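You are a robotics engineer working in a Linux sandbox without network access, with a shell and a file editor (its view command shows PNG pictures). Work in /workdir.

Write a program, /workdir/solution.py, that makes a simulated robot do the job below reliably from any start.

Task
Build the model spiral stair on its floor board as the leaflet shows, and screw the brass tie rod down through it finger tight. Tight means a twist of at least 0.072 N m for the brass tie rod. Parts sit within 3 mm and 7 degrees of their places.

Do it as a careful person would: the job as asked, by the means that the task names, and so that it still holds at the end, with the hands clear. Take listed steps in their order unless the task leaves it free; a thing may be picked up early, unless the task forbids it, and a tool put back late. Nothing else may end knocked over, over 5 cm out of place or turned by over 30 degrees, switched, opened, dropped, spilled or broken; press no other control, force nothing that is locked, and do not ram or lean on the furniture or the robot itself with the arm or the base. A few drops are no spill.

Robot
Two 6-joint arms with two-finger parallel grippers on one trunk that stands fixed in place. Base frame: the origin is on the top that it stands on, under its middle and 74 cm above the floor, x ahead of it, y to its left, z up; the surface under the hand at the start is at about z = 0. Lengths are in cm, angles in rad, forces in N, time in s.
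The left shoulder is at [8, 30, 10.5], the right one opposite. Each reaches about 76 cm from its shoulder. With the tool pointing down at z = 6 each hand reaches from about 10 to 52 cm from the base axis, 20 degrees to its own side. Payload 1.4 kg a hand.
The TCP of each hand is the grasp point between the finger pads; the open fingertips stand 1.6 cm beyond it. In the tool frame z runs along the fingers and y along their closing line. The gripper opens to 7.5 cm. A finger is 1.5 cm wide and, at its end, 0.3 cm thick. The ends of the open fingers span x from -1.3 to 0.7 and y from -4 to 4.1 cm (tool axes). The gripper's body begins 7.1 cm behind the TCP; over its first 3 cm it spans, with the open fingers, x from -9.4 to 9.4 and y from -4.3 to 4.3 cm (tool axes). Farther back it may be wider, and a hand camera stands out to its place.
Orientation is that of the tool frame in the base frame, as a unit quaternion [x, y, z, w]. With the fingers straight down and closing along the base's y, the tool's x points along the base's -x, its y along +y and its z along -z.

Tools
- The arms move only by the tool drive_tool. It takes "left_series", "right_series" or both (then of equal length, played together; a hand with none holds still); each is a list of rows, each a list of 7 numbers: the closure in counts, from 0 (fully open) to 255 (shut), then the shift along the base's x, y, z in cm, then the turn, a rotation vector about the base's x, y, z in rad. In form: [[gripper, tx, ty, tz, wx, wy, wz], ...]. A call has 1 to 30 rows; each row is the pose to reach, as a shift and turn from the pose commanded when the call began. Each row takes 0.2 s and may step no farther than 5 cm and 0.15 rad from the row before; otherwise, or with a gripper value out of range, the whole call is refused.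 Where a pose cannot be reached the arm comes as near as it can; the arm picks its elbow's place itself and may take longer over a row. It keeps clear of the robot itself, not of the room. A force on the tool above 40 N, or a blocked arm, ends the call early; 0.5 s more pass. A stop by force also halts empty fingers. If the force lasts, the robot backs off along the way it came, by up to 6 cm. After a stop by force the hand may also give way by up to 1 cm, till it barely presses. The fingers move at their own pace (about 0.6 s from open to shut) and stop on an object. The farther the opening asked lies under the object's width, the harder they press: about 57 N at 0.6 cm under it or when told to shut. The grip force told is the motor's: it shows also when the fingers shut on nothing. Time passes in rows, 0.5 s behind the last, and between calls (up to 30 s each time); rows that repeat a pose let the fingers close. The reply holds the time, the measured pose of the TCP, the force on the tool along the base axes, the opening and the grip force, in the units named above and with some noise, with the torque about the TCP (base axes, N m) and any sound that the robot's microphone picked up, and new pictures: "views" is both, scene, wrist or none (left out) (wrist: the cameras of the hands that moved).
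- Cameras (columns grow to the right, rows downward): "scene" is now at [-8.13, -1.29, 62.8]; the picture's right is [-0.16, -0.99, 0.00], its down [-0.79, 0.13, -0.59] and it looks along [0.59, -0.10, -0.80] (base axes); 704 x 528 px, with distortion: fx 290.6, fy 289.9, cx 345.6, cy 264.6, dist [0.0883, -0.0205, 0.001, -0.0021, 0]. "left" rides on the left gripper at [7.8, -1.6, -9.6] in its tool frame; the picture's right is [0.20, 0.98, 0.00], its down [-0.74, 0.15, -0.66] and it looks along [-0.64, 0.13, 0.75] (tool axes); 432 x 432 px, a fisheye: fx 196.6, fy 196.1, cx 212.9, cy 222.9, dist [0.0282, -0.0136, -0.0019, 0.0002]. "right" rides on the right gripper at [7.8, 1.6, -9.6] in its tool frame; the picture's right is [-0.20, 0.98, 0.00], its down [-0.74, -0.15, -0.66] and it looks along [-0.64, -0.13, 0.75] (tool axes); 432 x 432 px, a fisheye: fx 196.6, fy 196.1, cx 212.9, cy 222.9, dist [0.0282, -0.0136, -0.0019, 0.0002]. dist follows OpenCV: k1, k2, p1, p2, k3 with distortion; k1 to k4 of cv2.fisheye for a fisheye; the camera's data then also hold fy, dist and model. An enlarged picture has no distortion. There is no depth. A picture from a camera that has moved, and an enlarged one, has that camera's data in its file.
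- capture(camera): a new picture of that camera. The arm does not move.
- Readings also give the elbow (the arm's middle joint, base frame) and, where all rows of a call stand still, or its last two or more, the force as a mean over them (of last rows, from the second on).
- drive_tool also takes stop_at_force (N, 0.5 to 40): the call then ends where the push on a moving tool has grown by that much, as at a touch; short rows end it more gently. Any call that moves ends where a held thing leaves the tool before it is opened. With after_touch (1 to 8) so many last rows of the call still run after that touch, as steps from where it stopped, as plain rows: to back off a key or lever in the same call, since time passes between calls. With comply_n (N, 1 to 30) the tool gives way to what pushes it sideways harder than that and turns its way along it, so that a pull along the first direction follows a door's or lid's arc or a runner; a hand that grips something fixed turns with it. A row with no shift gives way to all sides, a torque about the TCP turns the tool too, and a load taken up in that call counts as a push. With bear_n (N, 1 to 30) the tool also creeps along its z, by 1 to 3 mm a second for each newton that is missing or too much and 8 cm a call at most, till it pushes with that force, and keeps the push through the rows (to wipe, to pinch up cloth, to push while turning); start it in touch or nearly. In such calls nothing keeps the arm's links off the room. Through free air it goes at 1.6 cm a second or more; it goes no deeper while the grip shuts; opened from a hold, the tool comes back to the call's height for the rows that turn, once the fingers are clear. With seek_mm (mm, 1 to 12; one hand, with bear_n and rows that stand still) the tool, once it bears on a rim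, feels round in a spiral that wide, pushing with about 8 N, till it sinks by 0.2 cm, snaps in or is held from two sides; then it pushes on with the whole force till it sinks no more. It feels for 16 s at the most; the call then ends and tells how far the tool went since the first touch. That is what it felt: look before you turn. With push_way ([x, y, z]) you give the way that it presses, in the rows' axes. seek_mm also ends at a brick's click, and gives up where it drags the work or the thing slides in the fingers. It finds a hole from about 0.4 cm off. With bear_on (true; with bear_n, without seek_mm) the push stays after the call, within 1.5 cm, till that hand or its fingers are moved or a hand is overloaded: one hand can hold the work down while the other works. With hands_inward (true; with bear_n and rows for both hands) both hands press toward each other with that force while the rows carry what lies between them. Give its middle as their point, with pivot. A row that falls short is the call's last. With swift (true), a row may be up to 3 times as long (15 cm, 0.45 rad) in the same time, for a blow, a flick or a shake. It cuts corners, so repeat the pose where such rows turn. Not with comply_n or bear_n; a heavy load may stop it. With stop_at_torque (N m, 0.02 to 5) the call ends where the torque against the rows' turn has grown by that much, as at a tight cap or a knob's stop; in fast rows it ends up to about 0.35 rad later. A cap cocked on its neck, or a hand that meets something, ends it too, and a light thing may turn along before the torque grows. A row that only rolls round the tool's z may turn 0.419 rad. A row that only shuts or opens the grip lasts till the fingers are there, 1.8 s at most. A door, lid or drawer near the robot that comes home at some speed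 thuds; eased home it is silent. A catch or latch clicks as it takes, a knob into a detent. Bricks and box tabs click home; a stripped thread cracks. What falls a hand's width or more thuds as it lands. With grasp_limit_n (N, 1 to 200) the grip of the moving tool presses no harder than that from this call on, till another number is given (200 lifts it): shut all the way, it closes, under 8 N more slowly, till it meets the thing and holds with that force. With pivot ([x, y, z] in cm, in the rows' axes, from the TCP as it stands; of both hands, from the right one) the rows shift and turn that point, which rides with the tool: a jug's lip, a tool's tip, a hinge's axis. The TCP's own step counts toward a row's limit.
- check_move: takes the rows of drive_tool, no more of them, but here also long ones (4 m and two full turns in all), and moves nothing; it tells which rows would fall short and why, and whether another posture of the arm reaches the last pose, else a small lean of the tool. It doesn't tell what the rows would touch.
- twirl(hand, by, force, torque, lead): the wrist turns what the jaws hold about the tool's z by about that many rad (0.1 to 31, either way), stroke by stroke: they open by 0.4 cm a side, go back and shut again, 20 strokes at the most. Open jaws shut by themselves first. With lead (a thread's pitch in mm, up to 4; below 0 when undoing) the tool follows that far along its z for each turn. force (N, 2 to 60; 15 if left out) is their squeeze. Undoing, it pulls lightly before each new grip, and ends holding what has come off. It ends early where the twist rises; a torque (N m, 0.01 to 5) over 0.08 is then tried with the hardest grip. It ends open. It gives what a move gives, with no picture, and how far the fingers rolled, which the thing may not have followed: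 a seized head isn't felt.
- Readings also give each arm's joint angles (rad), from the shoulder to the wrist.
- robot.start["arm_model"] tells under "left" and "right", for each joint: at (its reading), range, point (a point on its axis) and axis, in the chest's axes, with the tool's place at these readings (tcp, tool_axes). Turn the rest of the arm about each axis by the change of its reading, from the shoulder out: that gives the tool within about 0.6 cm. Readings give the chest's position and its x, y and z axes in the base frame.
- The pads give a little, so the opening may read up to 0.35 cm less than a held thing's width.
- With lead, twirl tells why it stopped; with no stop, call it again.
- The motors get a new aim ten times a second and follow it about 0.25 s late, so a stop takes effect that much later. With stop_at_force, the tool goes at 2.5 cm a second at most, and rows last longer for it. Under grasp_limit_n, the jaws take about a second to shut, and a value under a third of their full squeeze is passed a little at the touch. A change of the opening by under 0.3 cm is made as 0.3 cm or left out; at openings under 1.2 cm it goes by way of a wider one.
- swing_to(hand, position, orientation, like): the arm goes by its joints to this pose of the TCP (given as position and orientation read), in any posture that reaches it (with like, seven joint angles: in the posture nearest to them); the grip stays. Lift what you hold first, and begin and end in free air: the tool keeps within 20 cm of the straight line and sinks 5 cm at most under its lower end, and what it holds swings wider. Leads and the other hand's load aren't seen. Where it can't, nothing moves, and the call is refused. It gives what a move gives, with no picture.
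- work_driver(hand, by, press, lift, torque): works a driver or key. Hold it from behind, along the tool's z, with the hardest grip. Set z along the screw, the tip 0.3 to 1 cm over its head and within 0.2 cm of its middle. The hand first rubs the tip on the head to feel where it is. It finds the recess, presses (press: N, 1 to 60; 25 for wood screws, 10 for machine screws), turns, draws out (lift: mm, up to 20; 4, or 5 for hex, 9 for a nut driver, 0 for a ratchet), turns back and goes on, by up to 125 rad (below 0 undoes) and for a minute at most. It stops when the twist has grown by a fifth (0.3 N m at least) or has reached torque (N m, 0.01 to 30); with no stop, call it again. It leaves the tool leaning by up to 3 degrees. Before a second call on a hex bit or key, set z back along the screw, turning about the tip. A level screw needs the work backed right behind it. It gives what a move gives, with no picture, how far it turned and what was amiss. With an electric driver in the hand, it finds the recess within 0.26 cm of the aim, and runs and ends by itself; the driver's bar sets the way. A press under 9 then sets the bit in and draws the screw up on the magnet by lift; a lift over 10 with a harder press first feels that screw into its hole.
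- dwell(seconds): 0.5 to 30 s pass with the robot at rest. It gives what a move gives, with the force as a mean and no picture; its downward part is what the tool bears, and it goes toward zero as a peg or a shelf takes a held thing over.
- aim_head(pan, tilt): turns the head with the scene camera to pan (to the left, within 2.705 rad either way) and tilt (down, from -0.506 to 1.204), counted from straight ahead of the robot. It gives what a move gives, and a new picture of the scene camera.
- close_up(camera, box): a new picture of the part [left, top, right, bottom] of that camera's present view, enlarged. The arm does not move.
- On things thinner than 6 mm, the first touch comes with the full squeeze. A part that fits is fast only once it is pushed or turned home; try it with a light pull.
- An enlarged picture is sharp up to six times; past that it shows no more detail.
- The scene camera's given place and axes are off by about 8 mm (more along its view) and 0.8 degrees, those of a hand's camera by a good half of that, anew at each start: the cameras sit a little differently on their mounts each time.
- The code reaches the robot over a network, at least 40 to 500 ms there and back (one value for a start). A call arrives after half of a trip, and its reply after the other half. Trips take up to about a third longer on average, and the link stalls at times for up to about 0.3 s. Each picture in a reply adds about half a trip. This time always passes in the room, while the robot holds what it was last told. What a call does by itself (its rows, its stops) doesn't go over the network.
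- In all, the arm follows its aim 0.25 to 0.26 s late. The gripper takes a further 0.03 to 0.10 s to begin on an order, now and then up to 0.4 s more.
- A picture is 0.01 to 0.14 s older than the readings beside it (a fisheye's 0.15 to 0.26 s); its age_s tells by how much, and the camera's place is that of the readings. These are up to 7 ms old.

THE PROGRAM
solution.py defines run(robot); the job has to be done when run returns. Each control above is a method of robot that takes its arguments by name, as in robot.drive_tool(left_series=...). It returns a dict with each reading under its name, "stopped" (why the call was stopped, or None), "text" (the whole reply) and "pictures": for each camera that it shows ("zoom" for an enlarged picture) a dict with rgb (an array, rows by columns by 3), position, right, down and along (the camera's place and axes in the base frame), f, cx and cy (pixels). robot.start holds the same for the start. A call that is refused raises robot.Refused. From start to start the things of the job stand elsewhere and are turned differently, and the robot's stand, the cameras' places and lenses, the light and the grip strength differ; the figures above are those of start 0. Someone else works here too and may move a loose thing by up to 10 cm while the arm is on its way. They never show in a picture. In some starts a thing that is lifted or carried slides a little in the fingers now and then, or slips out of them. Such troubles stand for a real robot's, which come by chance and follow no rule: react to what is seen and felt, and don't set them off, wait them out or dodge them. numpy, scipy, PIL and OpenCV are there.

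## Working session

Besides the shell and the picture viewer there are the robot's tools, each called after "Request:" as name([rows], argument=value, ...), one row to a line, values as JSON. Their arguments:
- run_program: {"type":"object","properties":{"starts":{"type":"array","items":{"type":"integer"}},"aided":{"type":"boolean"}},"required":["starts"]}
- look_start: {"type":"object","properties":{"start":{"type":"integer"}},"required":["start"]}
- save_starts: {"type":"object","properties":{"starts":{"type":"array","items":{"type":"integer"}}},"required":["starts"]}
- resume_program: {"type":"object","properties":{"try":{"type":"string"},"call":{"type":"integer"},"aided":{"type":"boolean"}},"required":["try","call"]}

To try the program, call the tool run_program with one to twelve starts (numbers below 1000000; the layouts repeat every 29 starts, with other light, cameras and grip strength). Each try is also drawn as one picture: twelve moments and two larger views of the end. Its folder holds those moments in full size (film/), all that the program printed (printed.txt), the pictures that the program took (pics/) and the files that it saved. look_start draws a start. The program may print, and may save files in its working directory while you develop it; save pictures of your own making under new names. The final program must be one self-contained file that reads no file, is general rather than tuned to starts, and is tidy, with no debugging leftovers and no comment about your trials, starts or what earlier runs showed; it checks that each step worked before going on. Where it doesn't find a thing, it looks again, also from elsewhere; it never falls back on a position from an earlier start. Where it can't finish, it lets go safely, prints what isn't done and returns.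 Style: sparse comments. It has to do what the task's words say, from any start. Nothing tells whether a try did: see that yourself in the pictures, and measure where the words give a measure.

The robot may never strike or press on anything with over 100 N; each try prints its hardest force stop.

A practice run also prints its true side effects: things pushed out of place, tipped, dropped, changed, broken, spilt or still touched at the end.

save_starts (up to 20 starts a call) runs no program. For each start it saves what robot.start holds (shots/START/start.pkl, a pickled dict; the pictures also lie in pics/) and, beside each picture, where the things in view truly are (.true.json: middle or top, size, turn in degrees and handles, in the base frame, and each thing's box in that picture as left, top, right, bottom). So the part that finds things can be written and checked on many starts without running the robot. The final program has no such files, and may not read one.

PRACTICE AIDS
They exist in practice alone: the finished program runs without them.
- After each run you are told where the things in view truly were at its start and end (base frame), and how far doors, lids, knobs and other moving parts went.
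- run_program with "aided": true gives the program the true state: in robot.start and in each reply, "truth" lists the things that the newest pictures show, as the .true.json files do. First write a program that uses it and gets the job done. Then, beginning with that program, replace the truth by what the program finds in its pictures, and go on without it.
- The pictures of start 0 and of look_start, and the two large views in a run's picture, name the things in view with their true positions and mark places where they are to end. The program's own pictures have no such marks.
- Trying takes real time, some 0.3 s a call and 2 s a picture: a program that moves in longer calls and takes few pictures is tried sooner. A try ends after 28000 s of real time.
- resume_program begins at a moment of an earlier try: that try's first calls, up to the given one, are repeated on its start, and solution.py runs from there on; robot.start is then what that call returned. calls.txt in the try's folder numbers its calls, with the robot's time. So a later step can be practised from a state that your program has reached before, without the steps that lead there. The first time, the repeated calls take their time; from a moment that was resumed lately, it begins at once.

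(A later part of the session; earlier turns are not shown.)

```bash
cd /workdir; R=runs/059_start165; ls $R/film; ls $R/pics | tail -150 | head -80| grep png | tr '\n' ' '; cat src/f_2moves.py; 
```

```text
00_0s.png
01_49s.png
02_86s.png
03_146s.png
04_240s.png
05_383s.png
06_538s.png
07_678s.png
08_697s.png
09_718s.png
10_729s.png
11_749s.png
513_left.png 514_zoom.png 515_zoom.png 520_scene.png 521_zoom.png 522_zoom.png 523_zoom.png 524_zoom.png 525_zoom.png 526_zoom.png 527_zoom.png 528_scene.png 529_scene.png 530_zoom.png 531_zoom.png 532_zoom.png 533_zoom.png 534_zoom.png 535_zoom.png 536_zoom.png 537_scene.png 538_scene.png 539_zoom.png 540_zoom.png 541_zoom.png 542_zoom.png 543_zoom.png 544_zoom.png 545_zoom.png 546_scene.png 547_scene.png 548_zoom.png 549_zoom.png 550_zoom.png 551_zoom.png 552_zoom.png 553_zoom.png 554_zoom.png 555_scene.png 556_scene.png # ---------------------------------------------------------------- getting about and looking round

class Mover:
    def __init__(self, robot):
        self.link = Link(robot)
        self.world = World(self.link)
        self.arms = self.world.arms
        self.rng = np.random.default_rng(0)

    def wake(self):
        """Calibrates the hand cameras and takes the arms up and out of the scene camera's way."""
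        for arm in self.arms:
            arm.calibrate()
            x, y, z = arm.tool[:3, 3]
            corners = [arm.solve(pose(tool_axes(0, tilt), [x, y, height])) for tilt, height in ((0.2, z + 6), (0.5, 25))]
            arm.follow(arm.path([arm.joints] + corners + [arm.parked], 3.5))
        self.link.call('aim_head', pan=0, tilt=1.0)

    def go(self, arm, goals):
        """Takes a free way to the first of these postures, if the robot would also go on to the others."""
        world, route = self.world, None
        if arm.chain.spare(goals).min() > 0:
            route = world.room(arm, world.things()).route(arm, goals[0], arm.gap, world.load(arm))
        if route is None:
            arm.barred.append(np.nan_to_num(goals[-1]))
            raise Barred('there is no free way')
        DBG.say('route', arm.side, len(route), arm.links(route)[0][:, :3, 3].round(0).tolist())  #D
        arm.check(np.vstack([route, goals[1:]]), len(goals) > 1)
        arm.travel(route)

    def park(self, arm):
        if np.abs(arm.joints - arm.parked).max() > 0.1:
            self.go(arm, arm.parked[None])

    def move(self, arm, *goals):
        for other in self.arms:
            if other is not arm:
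                self.park(other)
        self.go(arm, arm.solve(np.array(goals)))

    def back_off(self, arm, margin=2.0):
        """Draws a hand out from among things, upwards or, if empty, also backwards."""
        room, load = self.world.room(arm, self.world.things()), self.world.load(arm)
        for _ in range(4):
            goals = [raised(arm.tool, 3)] + [arm.tool @ pose(None, -3 * UP)] * (load is None)
            goals = [T for T in goals if arm.chain.spare(arm.solve(T)) > 0.01]
            clear = room.clearance(arm, arm.solve(np.array([arm.tool] + goals)), arm.gap, load)
            if clear[0] > margin or not goals:
                return
            arm.line(goals[clear[1:].argmax()], 1.5)

    def draw_back(self, arm):
        """Takes the open fingers off the knob, backwards or, if the joints won't have that, upwards."""
        goals = arm.tool @ pose(None, -4 * UP), raised(arm.tool, 3)
        arm.line(max(goals, key=lambda T: min(arm.chain.spare(arm.solve(T)), 0.01)), 0.8)

    def vantages(self, arm, cells, hiding):
        """Safe poses of the tool, each with how much of the cells its camera would show."""
        room, n = self.world.room(arm, self.world.things()), 900
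        out = self.rng.uniform(-1.6, 1.6, n)
        T = np.tile(np.eye(4), (n, 1, 1))
        T[:, :3, :3] = tool_axes(out + self.rng.uniform(-0.9, 0.9, n), self.rng.uniform(0.05, 0.55, n))
        T[:, :3, 3] = arm.chain.base + np.c_[np.c_[np.cos(out), np.sin(out)] * self.rng.uniform(18, 48, (n, 1)),
                                             self.rng.uniform(room.floor + 5, 27, n)]
        T = T[(arm.chain.spare(arm.solve(T)) > 0.12) & (cdist(T[:, :3, 3], cells).min(1) < 36)]
        if len(T):
            T = T[room.clearance(arm, arm.solve(T), OPEN) >= 3.5]
        return [(self.world.shown(arm.camera.moved(t), hiding + [(arm.body()[0], t)], cells), t, arm) for t in T]

    def explore(self):
        """Looks with the hands where the scene camera can't, while anything is missing."""
        world = self.world
        for _ in range(8):
            if all(world.missing(kind) <= 0 for kind in (TREAD, LANDING, ROD)):
                return
            weight = world.unseen * (cdist(world.CELLS, np.vstack([t.balls for t in world.things()])[:, :3]).min(1) > 1.5)
            cells = world.CELLS[self.rng.choice(len(weight), 50, p=weight ** 2 / np.square(weight).sum())]
            views = [v for arm in self.arms for v in self.vantages(arm, cells, [t.body for t in world.fixed()])]
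            shown, T, arm = max(views, key=lambda v: v[0].sum())
            centre = (shown + 1e-6) @ cells / (shown + 1e-6).sum()
            DBG.say('explore', arm.side, shown.sum(), centre, T[:3, 3])  #D
            with contextlib.suppress(Barred):
                self.acquaint(arm)
                self.move(arm, T)
                world.glance(arm, centre[:2], 20)
                if world.missing(ROD):
                    self.spot_rack(arm, centre)

    def spot_rack(self, arm, centre):
        view = arm.look()
        with contextlib.suppress(Halted):
            rack = self.seek(arm, view, [arm.body()], RACK, pose(None, centre * [1, 1, 0]), 22)
            self.world.put_rack(arm.tool @ rack)
            DBG.say('spotted rack', show(self.world.stand.T), show(arm.tool @ rack))  #D
            DBG.draw('rack', [view], [(RACK.solids, rack)], [arm.body()])  #D

    def acquaint(self, arm):
        """Has an arm look at the board once, to bring its camera and the scene camera into agreement."""
        world = self.world
        if not arm.acquainted:
            cells = apply(world.board.T, np.vstack([ring(5.5, FLOOR_Z, 4, np.pi / 4), [[0, 0, PEDESTAL_Z]]]))
            views = self.vantages(arm, cells, [t.body for t in (world.rod, world.stand) if t])
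            self.move(arm, max(views, key=lambda v: v[0].sum() - 0.03 * np.linalg.norm(v[1][:3, 3] - cells[-1]))[1])
            self.seek_stair(arm, arm.look(), [arm.body()])

    def seek(self, arm, view, hiding, kind, known, span=14):
        """Searches a hand camera's picture for a large thing near its place; gives its pose in the tool's frame."""
        for tool in arm.doubtful_tool():
            found = detect([kind], view.moved(tool), [(s, tool @ T) for s, T in hiding], known[:2, 3] - span, known[:2, 3] + span, 3, [known])
            if found:
                return fit(kind.solids, inv(tool) @ found[0].T, [view], hiding, 0.4)[0]
        raise Halted(f'the {kind.name} is not to be seen')

    def seek_stair(self, arm, view, hiding):
        world = self.world
        B = self.seek(arm, view, hiding, world.stair(view.moved(arm.tool)), world.board.T)
        DBG.say('seek stair', between(arm.tool @ B, world.board.T) * U)  #D
        DBG.draw('stair', [view], [(world.stair_model(), B)], hiding)  #D
        if np.linalg.norm(between(arm.levelled(B), world.board.T) * [1, 1, 0, 0, 0, 15]) > 1.5 and not world.board_in_place():
            raise Halted('the board has been moved')
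        arm.anchor(B, world.board.T)
        arm.acquainted = True

    def fit_stair(self, arm, views, others, reach):
        """The board's pose in the tool's frame, and the share of the stair's edges that agree with it."""
        stair, B = self.world.stair_model(), inv(arm.tool) @ self.world.board.T
        if reach > 0.3:
            B, share, _ = fit(stair, B, views[:1], others, reach)
            if share < 0.55:
                self.seek_stair(arm, views[0], others)
                B = inv(arm.tool) @ self.world.board.T
        return fit(stair, B, views, others, 0.25)[:2]

    def survey(self):
        """Finds everything anew, with the arms out of the way."""
        world = self.world
        for arm in self.arms:
            self.park(arm)
        if not (world.find_board() and world.find_stack()):
            self.look_elsewhere('the stair is not to be seen as it should stand')
        if world.leaflet is None:
            world.find_leaflet()
        if not world.held:
            world.find_things()
            DBG.say('parts', [(p.kind.name[0], *show(p.T)[[0, 1, 3]].round().tolist()) for p in world.parts])  #D
            self.explore()
            if world.rod is None:
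                self.look_elsewhere('the tie rod is not to be seen')

    def look_elsewhere(self, trouble):
        self.link.call('aim_head', pan=self.rng.uniform(-0.4, 0.4), tilt=self.rng.uniform(0.85, 1.15))
        raise Halted(trouble)
```

```bash
cd /workdir; cat src/f_3stack.py; cat src/e_plan.py
```

```text
# ---------------------------------------------------------------- stacking

HOPELESS = 30.0


def approach(level):
    """A part's last poses over its seat, kept off the rail of the tread below."""
    return [pose(None, [0, 1.5, max(3.0, 9.5 - seat(level)[2, 3])]), pose(None, [0, 0.5, 1.9]), np.eye(4)]


class Stacker(Mover):
    def lifting(self, grasps, T, things, leeway=0):
        """The effort of lifting a part from T, for each arm and grasp."""
        return np.array([lift_effort(arm, self.world.room(arm, things), T, grasps, leeway) for arm in self.arms])

    def seating(self, level):
        world, grasps = self.world, GRASPS[kind_at(level)]
        stages = [world.board.T @ seat(level) @ T for T in approach(level)[::-1]]
        costs = []
        for arm in self.arms:
            room = world.room(arm, world.fixed(level))
            local = apply(inv(stages[0]), room.balls[:, :3])
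            room.balls = room.balls[(local[:, 2] + room.balls[:, 3] > 0) & (np.linalg.norm(local, axis=1) > 2)]
            costs.append(np.where(by_rail(grasps.poses), np.inf, grasps.cost + effort(arm, room, stages, grasps.poses)))
        return np.array(costs)

    def choose(self):
        """The next move as arm, part, grasp and the place on the table to take it to (None: to its seat)."""
        world = self.world
        level, parts = len(world.stack), [p for p in world.parts if not p.fallen]
        levels = range(level, TREADS + 1)
        seats = {k: self.seating(k) for k in levels}
        for part in world.parts:
            urgent = all(p.kind is not kind_at(level) for p in parts)
            move = part.fallen and self.righting(part, seats[level if part.kind is TREAD else TREADS], 1 if urgent else 0.5)
            if move:
                return move
        now = [self.lifting(GRASPS[p.kind].poses, p.T, world.things(p)) + 3 * p.failures for p in parts]
        later = [{k: self.lifting(GRASPS[p.kind].poses, p.T, world.fixed(k)) for k in (3, 6, 9) if k > level} for p in parts]
        cost = np.full((len(parts), len(levels)), 1e4)
        for (i, p), k in itertools.product(enumerate(parts), levels):
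            if p.kind is kind_at(k):
                lift = now[i] if k == level else later[i][3 * math.ceil(k / 3)]
                cost[i, k - level] = min((lift + seats[k]).min(), HOPELESS * (1 + np.isinf(lift).all() * (1 + (k == level))))
        cost[:, 0] -= 200
        order = {level + k: i for i, k in zip(*linear_sum_assignment(cost))}
        DBG.say('plan', [(int(k), int(i), round(float(cost[i, k - level] + 200 * (k == level)), 1)) for k, i in sorted(order.items())])  #D
        for k, i in order.items():
            if cost[i, k - level] == 2 * HOPELESS:
                move = self.restage(parts[i], GRASPS[parts[i].kind], now[i], seats[k])
                if move:
                    return move
        i = order.get(level)
        if i is None or parts[i].kind is not kind_at(level):
            raise Halted(f'no {kind_at(level).name} is to be seen')
        total = now[i] + seats[level]
        if total.min() < HOPELESS:
            a, g = np.unravel_index(total.argmin(), total.shape)
            return self.arms[a], parts[i], GRASPS[parts[i].kind].poses[g], None
        move = self.restage(parts[i], GRASPS[parts[i].kind], now[i], seats[level])
        if move is None:
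            for arm in self.arms:
                arm.barred, arm.caution = [], arm.caution * 0.5
            raise Halted(f'the {parts[i].kind.name} is out of reach')
        return move

    def righting(self, part, seating, leeway):
        """A move that puts a fallen part back on its feet, or None."""
        grasps = fallen_grasps(part.kind, part.T)
        if len(grasps.cost) == 0:
            return None
        lift = self.lifting(grasps.poses, part.T, self.world.things(part), leeway)
        best = np.argsort((lift + grasps.cost).min(0))[:100]
        DBG.say('fallen', part.T[:3, 2], part.T[:3, 3], len(grasps.cost), np.isfinite(lift).sum(1), (lift + grasps.cost).min())  #D
        return self.restage(part, Grasps(*(a[best] for a in grasps)), lift[:, best], seating)

    def bare_places(self, foot, others, own=None):
        """Random poses on the table at which these points find it bare, or taken only by the thing that is to go there."""
        world = self.world
        for arm in self.arms:
            self.park(arm)
        view, hiding = world.scene(), world.arm_bodies()
        bare = (np.ptp(view.rgb, axis=2) < 28) & (view.rgb.mean(2) > 110)
        taken = np.vstack([t.balls for t in others])[:, :2]
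        for x, y, turn in self.rng.uniform([10, world.area[0, 1] + 8, -np.pi], [world.back - 4, world.area[1, 1] - 8, np.pi], (3000, 3)):
            T = pose(rz(turn), [x, y, 0])
            points = apply(T, foot)
            free = view.sample(view.project(points), bare * 1.0) > 0.9
            if own:
                free |= cdist(points[:, :2], own.balls[:, :2]).min(1) < 1.5
            if free.all() and cdist(points[:, :2], taken).min() > 2 and world.shown(view, hiding, T[None, :3, 3])[0] == 1:
                yield T

    def restage(self, part, grasps, lift, seating):
        """A move to a bare place on the table from which the part can be seated, or None."""
        world, kind = self.world, part.kind
        if np.isinf(lift).all():
            return None
        others = [t for t in world.parts if t is not part] + world.fixed(TREADS)
        foot, best = kind.balls[kind.balls[:, 2] < 1, :3], (np.inf, None)
        for tried, T in enumerate(self.bare_places(np.vstack([ring(2.5, 0, 8), 1.3 * foot, foot]), others, part)):
            there = self.lifting(GRASPS[kind].poses, T, others)
            first = lift + grasps.cost + (self.lifting(grasps.puts, T, others) if part.fallen else there)
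            cost = 0.5 * first.min() + min((there + seating).min(), 2 * HOPELESS + 0.2 * np.linalg.norm(T[:2, 3] - [26, 0]))
            if cost < best[0]:
                a, g = np.unravel_index(first.argmin(), first.shape)
                best = cost, (self.arms[a], part, grasps.poses[g], T)
            if tried > (150 if best[0] < HOPELESS else 500):
                break
        DBG.say('restage', kind.name, show(part.T), best[0], best[1] and show(best[1][3]))  #D
        return best[1]

    def pick(self, arm, part, grasp, spot):
        """Lifts a part, unless it is no longer as it was planned for."""
        world, kind, planned, height = self.world, part.kind, part.T, hover(grasp)
        self.acquaint(arm)
        self.move(arm, raised(part.T, height) @ grasp, part.T @ grasp)
        if part not in world.glance(arm, part.T[:2, 3], target=part) and not (world.upset and world.sight_fallen(arm, part)):
            world.parts.remove(part)
            arm.barred.append(arm.joints)
            raise Halted(f'a {kind.name} is gone')
        if part.kind is not kind or np.linalg.norm(between(planned, part.T) * [1, 1, 1, 8, 8, 8]) > 2 - part.fallen:
            return
        if np.isinf(lift_effort(arm, world.room(arm, world.things(part)), part.T, grasp[None], part.fallen)[0]):
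            return
        arm.check(arm.solve(part.T[None] @ grasp), 0.7)
        arm.line(raised(part.T, 2.5) @ grasp)
        L = inv(arm.tool) @ part.T
        views = [arm.look(), arm.look(apply(L, HUB_BOX), 1.6)]
        others = [arm.body()] + [(t.kind.solids, inv(arm.tool) @ t.T) for t in world.things(part) if t.distance(part) < 22]
        L, share = self.track(kind, L, views, others, 0.6)
        DBG.say('near', between(arm.tool @ L, part.T) * U, share)  #D
        DBG.draw('near', views, [(kind.solids, L)], others)  #D
        shift, turn = np.linalg.norm(between(arm.tool @ L, part.T).reshape(2, 3), axis=1)
        if share < 0.65 or shift > 1.2 or turn > 0.07 + 0.1 * part.fallen:
            part.failures += 1
            arm.barred.append(arm.solve(part.T @ grasp))
            arm.line(raised(arm.tool, height - 2.5))
            return
        arm.anchor(L, part.T)
        arm.line(raised(part.T, 0.2) @ grasp, 0.7)
        if np.abs(arm.settle(part.T @ grasp, near=(0.1, 0.1, 0.08), angle=0.03) * [1, 1, 1.5, 4, 4, 4]).max() > 0.35:
            arm.barred.append(arm.solve(part.T @ grasp))
            arm.line(raised(arm.tool, height))
            return
        L = inv(arm.tool) @ part.T
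        arm.grip(0)
        DBG.say('gripped', arm.gap, arm.read('gripper_force'), between(grasp, inv(L)) * U)  #D
        if abs(arm.gap - (0.2 if by_rail(grasp) else 1.95)) > 0.45:
            part.failures += 1
            raise Halted('the grasp missed')
        world.parts.remove(part)
        L[1, 3] = inv(grasp)[1, 3]
        world.held = Hold(arm, part, L, spot)
        arm.line(raised(arm.tool, height))
        self.in_hand()

    def track(self, kind, L, views, others, reach):
        """Fits a part near a pose in the tool's frame; if that fits badly, from poses slid along the fingers, too."""
        best = L, 0.0
        for attempt in range(14):
            T = L
            if attempt:
                turn = rot([0, self.rng.normal() * 0.012 * attempt, 0])
                T = pose(turn, self.rng.normal(size=3) * [1, 0.2, 1] * 0.035 * attempt) @ L
            if attempt or reach > 0.3:
                T = fit(kind.solids, T, views[:1], others, max(reach, 0.6))[0]
            T, share, _ = fit(kind.solids, T, views, others, 0.2)
            if share > best[1] + 0.06:
                best = T, share
            if best[1] > 0.78 - 0.015 * attempt:
                break
        return best

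    def in_hand(self):
        hold = self.world.held
        arm, kind, L = hold.arm, hold.kind, hold.L
        views = [arm.look(), arm.look(apply(L, HUB_BOX), 1.4)]
        T, share = self.track(kind, L, views, [arm.body()], 0.4)
        DBG.say('in hand', between(L, T) * U, share, arm.gap)  #D
        DBG.draw('held', views, [(kind.solids, T)], [arm.body()])  #D
        DBG.keep('held', views, L=T, gap=arm.gap)  #D
        if share < 0.55 or hold.lost:
            raise Halted(f'the {kind.name} is not in the fingers as it should be')
        hold.L = T
        return T

    def local_seat(self, B, views, others):
        """The next seat, from the topmost part rather than from the board as a whole."""
        world, level = self.world, len(self.world.stack)
        if level == 0:
            foot = fit(BOARD.solids[-4:], B, views, others + [(BOARD.solids[:-4], B)], 0.15, sigma=[0.05] * 3 + [1e-4] * 3)[0]
            return foot @ seat(0)
        below = [(BOARD.solids, B)] + [(TREAD.solids, B @ T) for T in world.stack[:-1]]
        top = inv(B) @ fit(TREAD.solids, B @ world.stack[-1], views, others + below, 0.15, sigma=(0.1, 0.1, 0.1, 0.003, 0.003, 0.05))[0]
        twist = heading(inv(seat(level - 1)) @ world.stack[-1]) + np.clip(heading(inv(world.stack[-1]) @ top), -0.015, 0.015)
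        DBG.say('   top', show(inv(seat(level - 1)) @ top) * [10, 10, 10, 1, 1, 1])  #D
        return B @ pose(None, top[:3, 3] - seat(level - 1)[:3, 3]) @ seat(level) @ pose(rz(twist - np.clip(twist, -0.02, 0.02)))

    def sight(self, arm, kind, L, reach=0.25):
        """The held part and its seat, both in the tool's frame."""
        world, level = self.world, len(self.world.stack)
        stair = world.stair_model()
        B = inv(arm.tool) @ world.board.T
        below = apply(B @ seat(level), block([-1.2, 1.2], [-1.2, 1.2], [-1.3, 0]))
        views = [arm.look(), arm.look(np.vstack([apply(L, HUB_BOX), below]))]
        L, held = self.track(kind, L, views, [arm.body(), (stair, B)], 0.25)
        others = [arm.body(), (kind.solids, L)]
        B, share = self.fit_stair(arm, views, others, reach)
        S = self.local_seat(B, views, others)
        DBG.say('sight: part in seat', show(inv(S) @ L) * [10, 10, 10, 1, 1, 1], held, share, 'innov', between(arm.tool @ B, world.board.T) * U, 'F', arm.read('contact_force'))  #D
        DBG.draw('sight', views, [(kind.solids, L), (stair, B)], [arm.body()])  #D
        DBG.keep('sight', views, L=L, B=B, gap=arm.gap, stack=list(world.stack))  #D
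        if min(held, share) < 0.5:
            raise Halted(f'the {kind.name} or its seat is not to be seen')
        arm.anchor(B, world.board.T)
        if world.held:
            world.held.L = L
        return L, S

    def poise(self, L, target, aside):
        """Brings the held part to where lowering it leads onto the spigot, or that far aside of it."""
        arm, kind = self.world.held.arm, self.world.held.kind
        for _ in range(5):
            poised = nudge(raised(target, SPIGOT - 0.05), np.r_[aside, 0, 0, 0] - 0.35 * arm.dip(L)[1])
            if np.linalg.norm(between(arm.tool @ L, poised)[:3]) > 0.6:
                arm.line(raised(poised, 0.1) @ inv(L), 1.2)
            arm.settle(poised, L, (0.05, 0.05, 0.13))
            L, S = self.sight(arm, kind, L)
            target = arm.tool @ S
            miss = between(target, arm.tool @ L)
            miss += arm.dip(L)[1] * (miss[2] - SPIGOT + 0.05) - np.r_[aside, 0, 0, 0]
            if np.linalg.norm(miss[:2]) < 0.08 and np.abs(miss[3:]).max() < 0.035:
                break
        return L, target, np.linalg.norm(miss[:2]) < 0.2 and np.abs(miss[3:]).max() < 0.06

    def descend(self, L, target):
        """Lowers the held part while it stays on its line, pressing harder where friction holds it up."""
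        arm = self.world.held.arm
        miss, press = between(target, arm.tool @ L), 0.0
        for _ in range(6):
            arm.lower(L, min(miss[2], 0.6) + press)
            before, miss = miss, between(target, arm.tool @ L)
            if miss[2] < 0.1 or np.linalg.norm(miss[:2]) > 0.3:
                break
            if before[2] - miss[2] < 0.04:
                if press > 0.9 or miss[2] > SPIGOT - 0.09:
                    break
                press += 0.5
        if press:
            arm.send([arm.joints])

    def mate(self, L, target):
        """Works the held part down onto the spigot."""
        arm, kind = self.world.held.arm, self.world.held.kind
        # The camera judges depth less well than width, so further tries go along its line of sight.
        along = unit(arm.tool[:3, :3] @ (L[:3, 3] - arm.camera.eye) * [1, 1, 0])
        for shift in (0, -0.07, 0.07, 0, -0.14, 0.14):
            L, target, ready = self.poise(L, target, shift * along)
            if not ready:
                continue
            self.descend(L, target)
            L, S = self.sight(arm, kind, L)
            target, height = arm.tool @ S, (inv(S) @ L)[2, 3]
            if height < 0.22:
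                return L
            arm.lower(L, height - SPIGOT - 0.3)
        raise Halted(f'the {kind.name} will not go onto its seat')

    def release(self, arm, kind, L):
        """Lets go of a part on its seat; gives its pose and the seat's, and whether it sits."""
        arm.grip(OPEN)
        self.world.held = None
        for _ in range(2):
            L, S = self.sight(arm, kind, L)
            miss = between(np.eye(4), inv(S) @ L)
            if miss[2] < 0.2 and np.linalg.norm(miss[:3]) < 0.45 and np.abs(miss[3:5]).max() < 0.05 and abs(miss[5]) < 0.1:
                return L, S, True
            self.link.call('dwell', seconds=1.5)
        return L, S, False

    def place(self):
        world, level, hold = self.world, len(self.world.stack), self.world.held
        arm, kind, L = hold.arm, hold.kind, hold.L
        over, beside, _ = approach(level)
        self.move(arm, world.board.T @ seat(level) @ over @ inv(L))
        L, S = self.sight(arm, kind, L, 1.0)
        target = arm.tool @ S
        arm.line(target @ beside @ inv(L), 1.2)
        for _ in range(3):
            L, S, sits = self.release(arm, kind, self.mate(L, target))
            if sits:
                break
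            target = arm.tool @ S
            arm.grip(0)
            if not 1.5 < arm.gap < 2.4:
                raise Halted(f'the {kind.name} does not sit')
            world.held = hold
            arm.lower(L, -SPIGOT - 0.2)
            L, S = self.sight(arm, kind, L)
        else:
            raise Halted(f'the {kind.name} does not sit')
        twist = wrap(heading(inv(seat(level)) @ inv(world.board.T) @ arm.tool @ L))
        world.stack.append(seat(level) @ pose(rz(twist)))
        DBG.say('SEATED', level, np.degrees(twist))  #D
        self.back_off(arm, 1.0)

    def set_down(self):
        """Stands the held part on its spot or, if that keeps failing, puts it back as it was."""
        world, hold = self.world, self.world.held
        arm, part, height = hold.arm, hold.thing, hover(inv(hold.L))
        T = part.T
        if hold.spot is not None and hold.failures < 2:
            T = hold.spot @ setting(part.kind, inv(hold.L))[0] if part.fallen else hold.spot
        DBG.say('set down', T[:3, 2], T[:3, 3], hold.failures)  #D
        self.move(arm, raised(T, height) @ inv(hold.L), T @ inv(hold.L))
        with contextlib.suppress(Halted):
            self.in_hand()
        arm.line(raised(T, 1.0) @ inv(hold.L))
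        arm.line(raised(T, -0.2) @ inv(hold.L), 0.4)
        arm.grip(OPEN)
        world.held = None
        part.T = upright(T)
        world.parts.append(part)
        arm.line(raised(arm.tool, height))
        if part not in world.glance(arm, T[:2, 3], target=part):
            raise Halted(f'the {part.kind.name} does not stand where it was put')

    def step(self):
        arm, part, grasp, spot = self.choose()
        DBG.say('CHOSE', arm.side, part.kind.name, show(part.T), 'grasp yaw', np.degrees(math.atan2(-grasp[1, 0], -grasp[0, 0])), 'tilt', math.acos(-grasp[2, 2]), grasp[:3, 3], spot is not None and show(spot))  #D
        self.pick(arm, part, grasp, spot)
# ---------------------------------------------------------------- keeping clear

@functools.lru_cache(None)
def hand_shape(side, gap):
    """Six-sided blocks that hold the fingers, the gripper and its camera: their planes and their corners."""
    g, cam = gap / 2, 1.7 if side == 'right' else -1.7
    fingers = np.vstack([block([-0.7, 0.45], [-g - 0.25, g + 0.25], [1.6]), block([-6.5, 0.45], [-g - 2.4, g + 2.4], [-4.8])])
    pieces = [fingers, block([-8.5, 0.7], [-g - 2.5, g + 2.5], [-7, -4.6]), block([-9.4, 0.9], [-4.5, 4.5], [-10.1, -6.3]),
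              block([-9, -1], [-4, 4], [-17, -10]), block([-1, 7], [cam / 2 - 1.3, cam / 2 + 1.3], [-14.5, -10]),
              block([6.4, 10], [cam - 1.7, cam + 1.7], [-12, -8.4])]
    solids = [Solid(points, HAND) for points in pieces]
    return np.vstack([s.normals for s in solids]), np.hstack([s.offsets for s in solids]), np.vstack(pieces)


def hand_distance(points, shape):
    outside = np.maximum(points @ shape[0].T - shape[1], 0)
    return np.sqrt(np.square(outside).reshape(len(points), len(shape[1]) // 6, 6).sum(2).min(1))


def strung(a, b, radius):
    n = int(np.linalg.norm(np.subtract(b, a)) / (0.6 * radius)) + 2
    return np.c_[np.linspace(a, b, n), np.full(n, radius)]


class Room:
    """Obstacles as balls, over a floor that things not yet seen may reach up to, and in front of the leaning leaflets."""
    CLUTTER, LEAFLET_SLOPE = 2.5, 0.5

    def __init__(self, balls, body, floor, back, bases):
        self.balls, self.body, self.floor, self.back, self.bases = balls, body, floor, back, bases

    def clearance(self, arm, qs, gap, load=None, low=False):
        """Least distance at each row of joint angles. With low, fingers and load may go down to the table,
        and it is left to the robot to judge a close pass of its own body."""
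        T, joints = arm.links(np.atleast_2d(qs))
        R, p = T[:, :3, :3], T[:, :3, 3]
        shape = hand_shape(arm.side, round(gap, 1))
        corners = shape[2] if load is None else np.vstack([load[:, :3], shape[2]])
        span = np.linalg.norm(corners - [0, 0, -6], axis=1).max() + 4
        along = np.linspace(0, 1, 6)[:, None, None]
        upper, *fore = (joints[:, k] + along * (joints[:, k + 1] - joints[:, k]) for k in range(4))

        def beside(balls, limb, radius):
            tall = balls[balls[:, 2] + balls[:, 3] > limb[..., 2].min() - 10]
            return (cdist(limb.reshape(-1, 3), tall[:, :3]) - tall[:, 3]).min(1, initial=10).reshape(len(limb), -1).min(0) - radius

        def distance(balls):
            least = np.full(len(T), 4.0)
            i, j = np.nonzero(cdist(p - 6 * R[:, :, 2], balls[:, :3]) - balls[:, 3] < span)
            local = np.einsum('nk,nkl->nl', balls[j, :3] - p[i], R[i])
            apart = hand_distance(local, shape)
            if load is not None and len(local):
                apart = np.minimum(apart, cdist(local, load[:, :3]).min(1) - load[0, 3])
            np.minimum.at(least, i, apart - balls[j, 3])
            return np.minimum(least, beside(balls, np.vstack(fore), 4.2))

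        # The robot keeps its hand cameras wide of the arms' bases.
        lens = np.linspace([9.8, 2, -11.1], [10.5, 2, -5], 3) * [1, -np.sign(arm.chain.base[1]), 1] @ R.transpose(0, 2, 1) + p[:, None]
        lens[..., 2] = np.maximum(lens[..., 2] - 8.6, 0)
        lens = (np.linalg.norm(lens[:, None] - self.bases[:, None], axis=3) - [7.4, 5.9, 4.4]).min((1, 2))
        folded = hand_distance(np.einsum('snk,nkl->snl', upper - p, R).reshape(-1, 3), shape).reshape(6, -1).min(0) - 4.0
        own = np.min([distance(self.body), lens, folded], 0)
        outer = np.hstack([corners @ R.transpose(0, 2, 1) + p[:, None], joints[:, 4:] + [3.8, 0, -2]])
        return np.min([distance(self.balls), beside(self.balls, upper[2:], 5.4), np.maximum(own, 0.35 + 0.13 * own) if low else own,
                       outer[:, -33 if low else 0:, 2].min(1) - (self.CLUTTER if low else self.floor),
                       (self.back + self.LEAFLET_SLOPE * outer[..., 2] - outer[..., 0]).min(1)], 0)

    def route(self, arm, goal, gap, load=None):
        """Corners of a free path through joint space, or None."""
        start = arm.joints
        rng = np.random.default_rng(1)
        ends = np.array([start, goal])
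        at_ends = self.clearance(arm, ends, gap, load)

        def apart(A, B):
            return (cdist(arm.chain.fk(A)[:, :3, 3], arm.chain.fk(B)[:, :3, 3]) + 12 * cdist(A, B, 'chebyshev'))

        def free(qs, margin):
            need = np.minimum(margin, (at_ends - 0.3 + 0.12 * apart(qs, ends)).min(1))
            return self.clearance(arm, qs, gap, load) >= need

        for margin, count in ((2.5, 0), (2.5, 250), (2.0, 600), (1.2, 900)):
            share = np.clip(rng.uniform(-0.5, 1.5, (count, 1)), 0, 1)
            T = arm.chain.fk(start + share * (goal - start))
            spread = rng.choice([3, 6, 12], count)[:, None]
            T[:, :3, 3] += np.c_[rng.normal(size=(count, 2)) * spread, rng.uniform(0, 14, count)]
            out = rz(np.arctan2(T[:, 1, 3] - arm.chain.base[1], T[:, 0, 3] - arm.chain.base[0]))
            T[:, :3, :3] = (out @ about(1, -rng.uniform(0, 0.5, count)) @ rz(rng.normal(size=count) * 0.3)
                            @ out.transpose(0, 2, 1) @ T[:, :3, :3])
            vias = arm.chain.ik(T)
            vias = vias[arm.chain.spare(vias) > 0.06]
            nodes = np.vstack([ends, vias[free(vias, margin + 0.3)][:200] if len(vias) else vias])
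            cost = apart(nodes, nodes) + 8
            checked = set()
            for _ in range(350):
                lengths, before = dijkstra(cost, indices=1, return_predecessors=True)
                if np.isinf(lengths[0]):
                    break
                way = [0]
                while way[-1] != 1:
                    way.append(before[way[-1]])
                for a, b in zip(way, way[1:]):
                    if (a, b) not in checked:
                        if not free(np.linspace(nodes[a], nodes[b], 2 + int(cost[a, b] / 2)), margin).all():
                            cost[a, b] = cost[b, a] = np.inf
                            break
                        checked.add((a, b))
                else:
                    return nodes[way[1:]]
        return None


# ---------------------------------------------------------------- grasps

Grasps = collections.namedtuple('Grasps', 'poses cost puts')


def standing_grasps(kind):
    """All ways to take a standing part: tool poses in the part's frame, each with a cost of its own.
    Those by the handrail serve only to move it to a better place."""
    tilts = np.linspace(-0.42, 0.7, 9)
    yaw, tilt = (a.ravel() for a in np.meshgrid(np.radians(np.arange(0, 360, 12)), tilts))
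    middle, half = np.mean(kind.fan), np.ptp(kind.fan) / 2
    over_plate = np.abs(np.abs(wrap(yaw - middle)) - np.pi / 2) < half + 0.55
    height = np.where(over_plate, 0.6, 0.35) + np.maximum(0, -0.29 * np.cos(tilt) - 1.29 * np.sin(tilt))
    corner = np.c_[-0.4 * np.cos(yaw), -0.4 * np.sin(yaw), height]
    T = np.array([pose(R, c - R @ [0.4, 0, 1.6]) for R, c in zip(tool_axes(yaw, tilt), corner)])
    railing = kind.balls[kind.balls[:, 2] > 0.8]
    railing = railing[np.hypot(railing[:, 0], railing[:, 1]) > 4, :3]
    room = np.array([min(hand_distance(apply(inv(raised(t, h)), railing), hand_shape(side, OPEN)).min()
                         for h in (0, 1.5, 3) for side in ('left', 'right')) for t in T])
    hidden = np.clip(np.abs(wrap(yaw + np.pi - middle + 0.25)) - 1.7, 0, 2)
    cost = 3 * np.abs(tilt - 0.42) + 6 * np.clip(0.27 - tilt, 0, 1) + 0.6 * over_plate + 0.9 * hidden + 1 / np.clip(room, 0.1, 2.5)

    side, lean = (a.ravel() for a in np.meshgrid([-np.pi / 2, np.pi / 2], np.linspace(-1, 1, 9) * (0.64 if kind is TREAD else 0.3)))
    rail = [pose(R, polar(6, *kind.post) - R @ [-0.4, 0, 0.5]) for R in tool_axes(kind.post[0] + side, lean)]
    poses = np.vstack([T[room > 0.7], rail])
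    return Grasps(poses, np.r_[cost[room > 0.7], 5 + 2 * np.abs(lean)], poses)


def finger_room(tool, points, gap=OPEN, heights=(0, 0.7, 1.5, 3, 5)):
    """The least distance of the fingers from these points, with the tool at these heights over its pose."""
    local = apply(inv(tool), points - np.multiply.outer(heights, UP)[:, None])
    return min((local @ s.normals.T - s.offsets).max(-1).min() for s in gripper_model(gap))


def setting(kind, grasp):
    """The pose over its place in which a part so held is let go, as near upright as the hand can bring it; and the cost."""
    leans = tool_axes(0, np.linspace(-0.7, 0.8, 16))[:, None] @ about(0, np.linspace(-0.6, 0.6, 13))
    ups = leans[..., 2, :].reshape(-1, 3) @ grasp[:3, :3].T
    hand = np.vstack([hand_shape(side, OPEN)[2][-32:] for side in ('left', 'right')])
    part, fingers, body = ((points @ ups.T).min(0) for points in (kind.skin, apply(grasp, FINGERTIPS), apply(grasp, hand)))
    height = np.max([-part, 0.4 - fingers, Room.CLUTTER + 0.4 - body], 0)
    cost = 6 * np.square(np.arccos(np.clip(ups[:, 2], -1, 1))) + 2.5 * (height + part)
    return pose(onto(ups[cost.argmin()], UP), height[cost.argmin()] * UP), cost.min()


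def fallen_grasps(kind, T):
    """Ways to take a part that lies at T by its hub or its post, each with the tool's pose for putting it on its feet."""
    turns = tool_axes(*(a.ravel() for a in np.meshgrid(*[np.radians(np.arange(0, 360, 10))] * 2)))
    sites = [(z * UP, 2.4) for z in (0.75, 1.15)] + [(polar(6, kind.post[0], z), 0.7) for z in (1.5, 2.8, 4.2)]
    poses, costs, puts, skin = [], [], [], apply(T, kind.skin)
    for (site, width), R in itertools.product(sites, turns[(T[:3, :3] @ turns)[:, 2, 2] < -0.7]):
        grasp = pose(R, site - R @ [-0.3, 0, 0.95])
        if apply(T @ grasp, FINGERTIPS)[:, 2].min() < 0.1 or finger_room(T @ grasp, skin, width, [0]) < 0.08:
            continue
        room = finger_room(T @ grasp, skin)
        if room > 0.15:
            rest, cost = setting(kind, grasp)
            poses.append(grasp)
            puts.append(rest @ grasp)
            costs.append(cost + 0.4 / room + 1.5 * by_rail(grasp) + 2 * (finger_room(puts[-1], kind.skin) < 0.1))
    return Grasps(np.reshape(poses, (-1, 4, 4)), np.array(costs), np.reshape(puts, (-1, 4, 4)))


def by_rail(grasps):
    return np.hypot(grasps[..., 0, 3], grasps[..., 1, 3]) > 4


def hover(grasps):
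    """How far the hand goes straight down to a part, and up with it."""
    return np.where(by_rail(grasps), 4.0, 8.0)


GRASPS = {kind: standing_grasps(kind) for kind in (TREAD, LANDING)}
FINGERTIPS = np.vstack([s.points for s in gripper_model(OPEN)])


def effort(arm, room, stages, grasps, heights=0, leeway=0):
    """How awkward each grasp is while its part goes through these poses; infinite where it can't be done.
    Leeway, from 0 to 1, gives up the margins."""
    tools = np.array(stages)[:, None] @ grasps
    tools[..., 2, 3] += heights
    qs = arm.solve(tools)
    spare = arm.chain.spare(qs).min(0) + 0.1 * leeway
    clear = np.zeros(len(grasps))
    ok = spare > 0.07
    for q in arm.barred:
        ok &= np.abs(qs - q).max(2).min(0) > 0.07
    if ok.any():
        clear[ok] = room.clearance(arm, qs[:, ok].reshape(-1, 6), OPEN, low=True).reshape(len(stages), -1).min(0) + 0.45 * leeway
    reach = np.linalg.norm(stages[0][:2, 3] - arm.chain.base[:2])
    cost = 0.25 / np.clip(spare, 0.01, 0.4) + 2 / np.clip(clear, 0.01, 3) + (max(reach - 34, 0) / 9) ** 2
    return np.where(ok & (clear > 0.2), cost, np.inf)


def lift_effort(arm, room, T, grasps, leeway=0):
    """As effort, with more where something would hide the part's hub from the hand's camera."""
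    cost = effort(arm, room, [T] * 3, grasps, np.outer([0, 0.4, 1], hover(grasps)), leeway)
    ok, hub = np.isfinite(cost), apply(T, HUB_MIDDLE)
    near = room.balls[np.linalg.norm(room.balls[:, :3] - hub, axis=1) < 15]
    if ok.any() and len(near):
        sightlines = np.linspace(hub, (raised(T, 2.5) @ grasps[ok] @ arm.camera.T)[:, :3, 3], 10)
        free = (cdist(sightlines.reshape(-1, 3), near[:, :3]) - near[:, 3]).min(1).reshape(10, -1).min(0)
        cost[ok] += 5 * (free < 0.4)
    return cost
```

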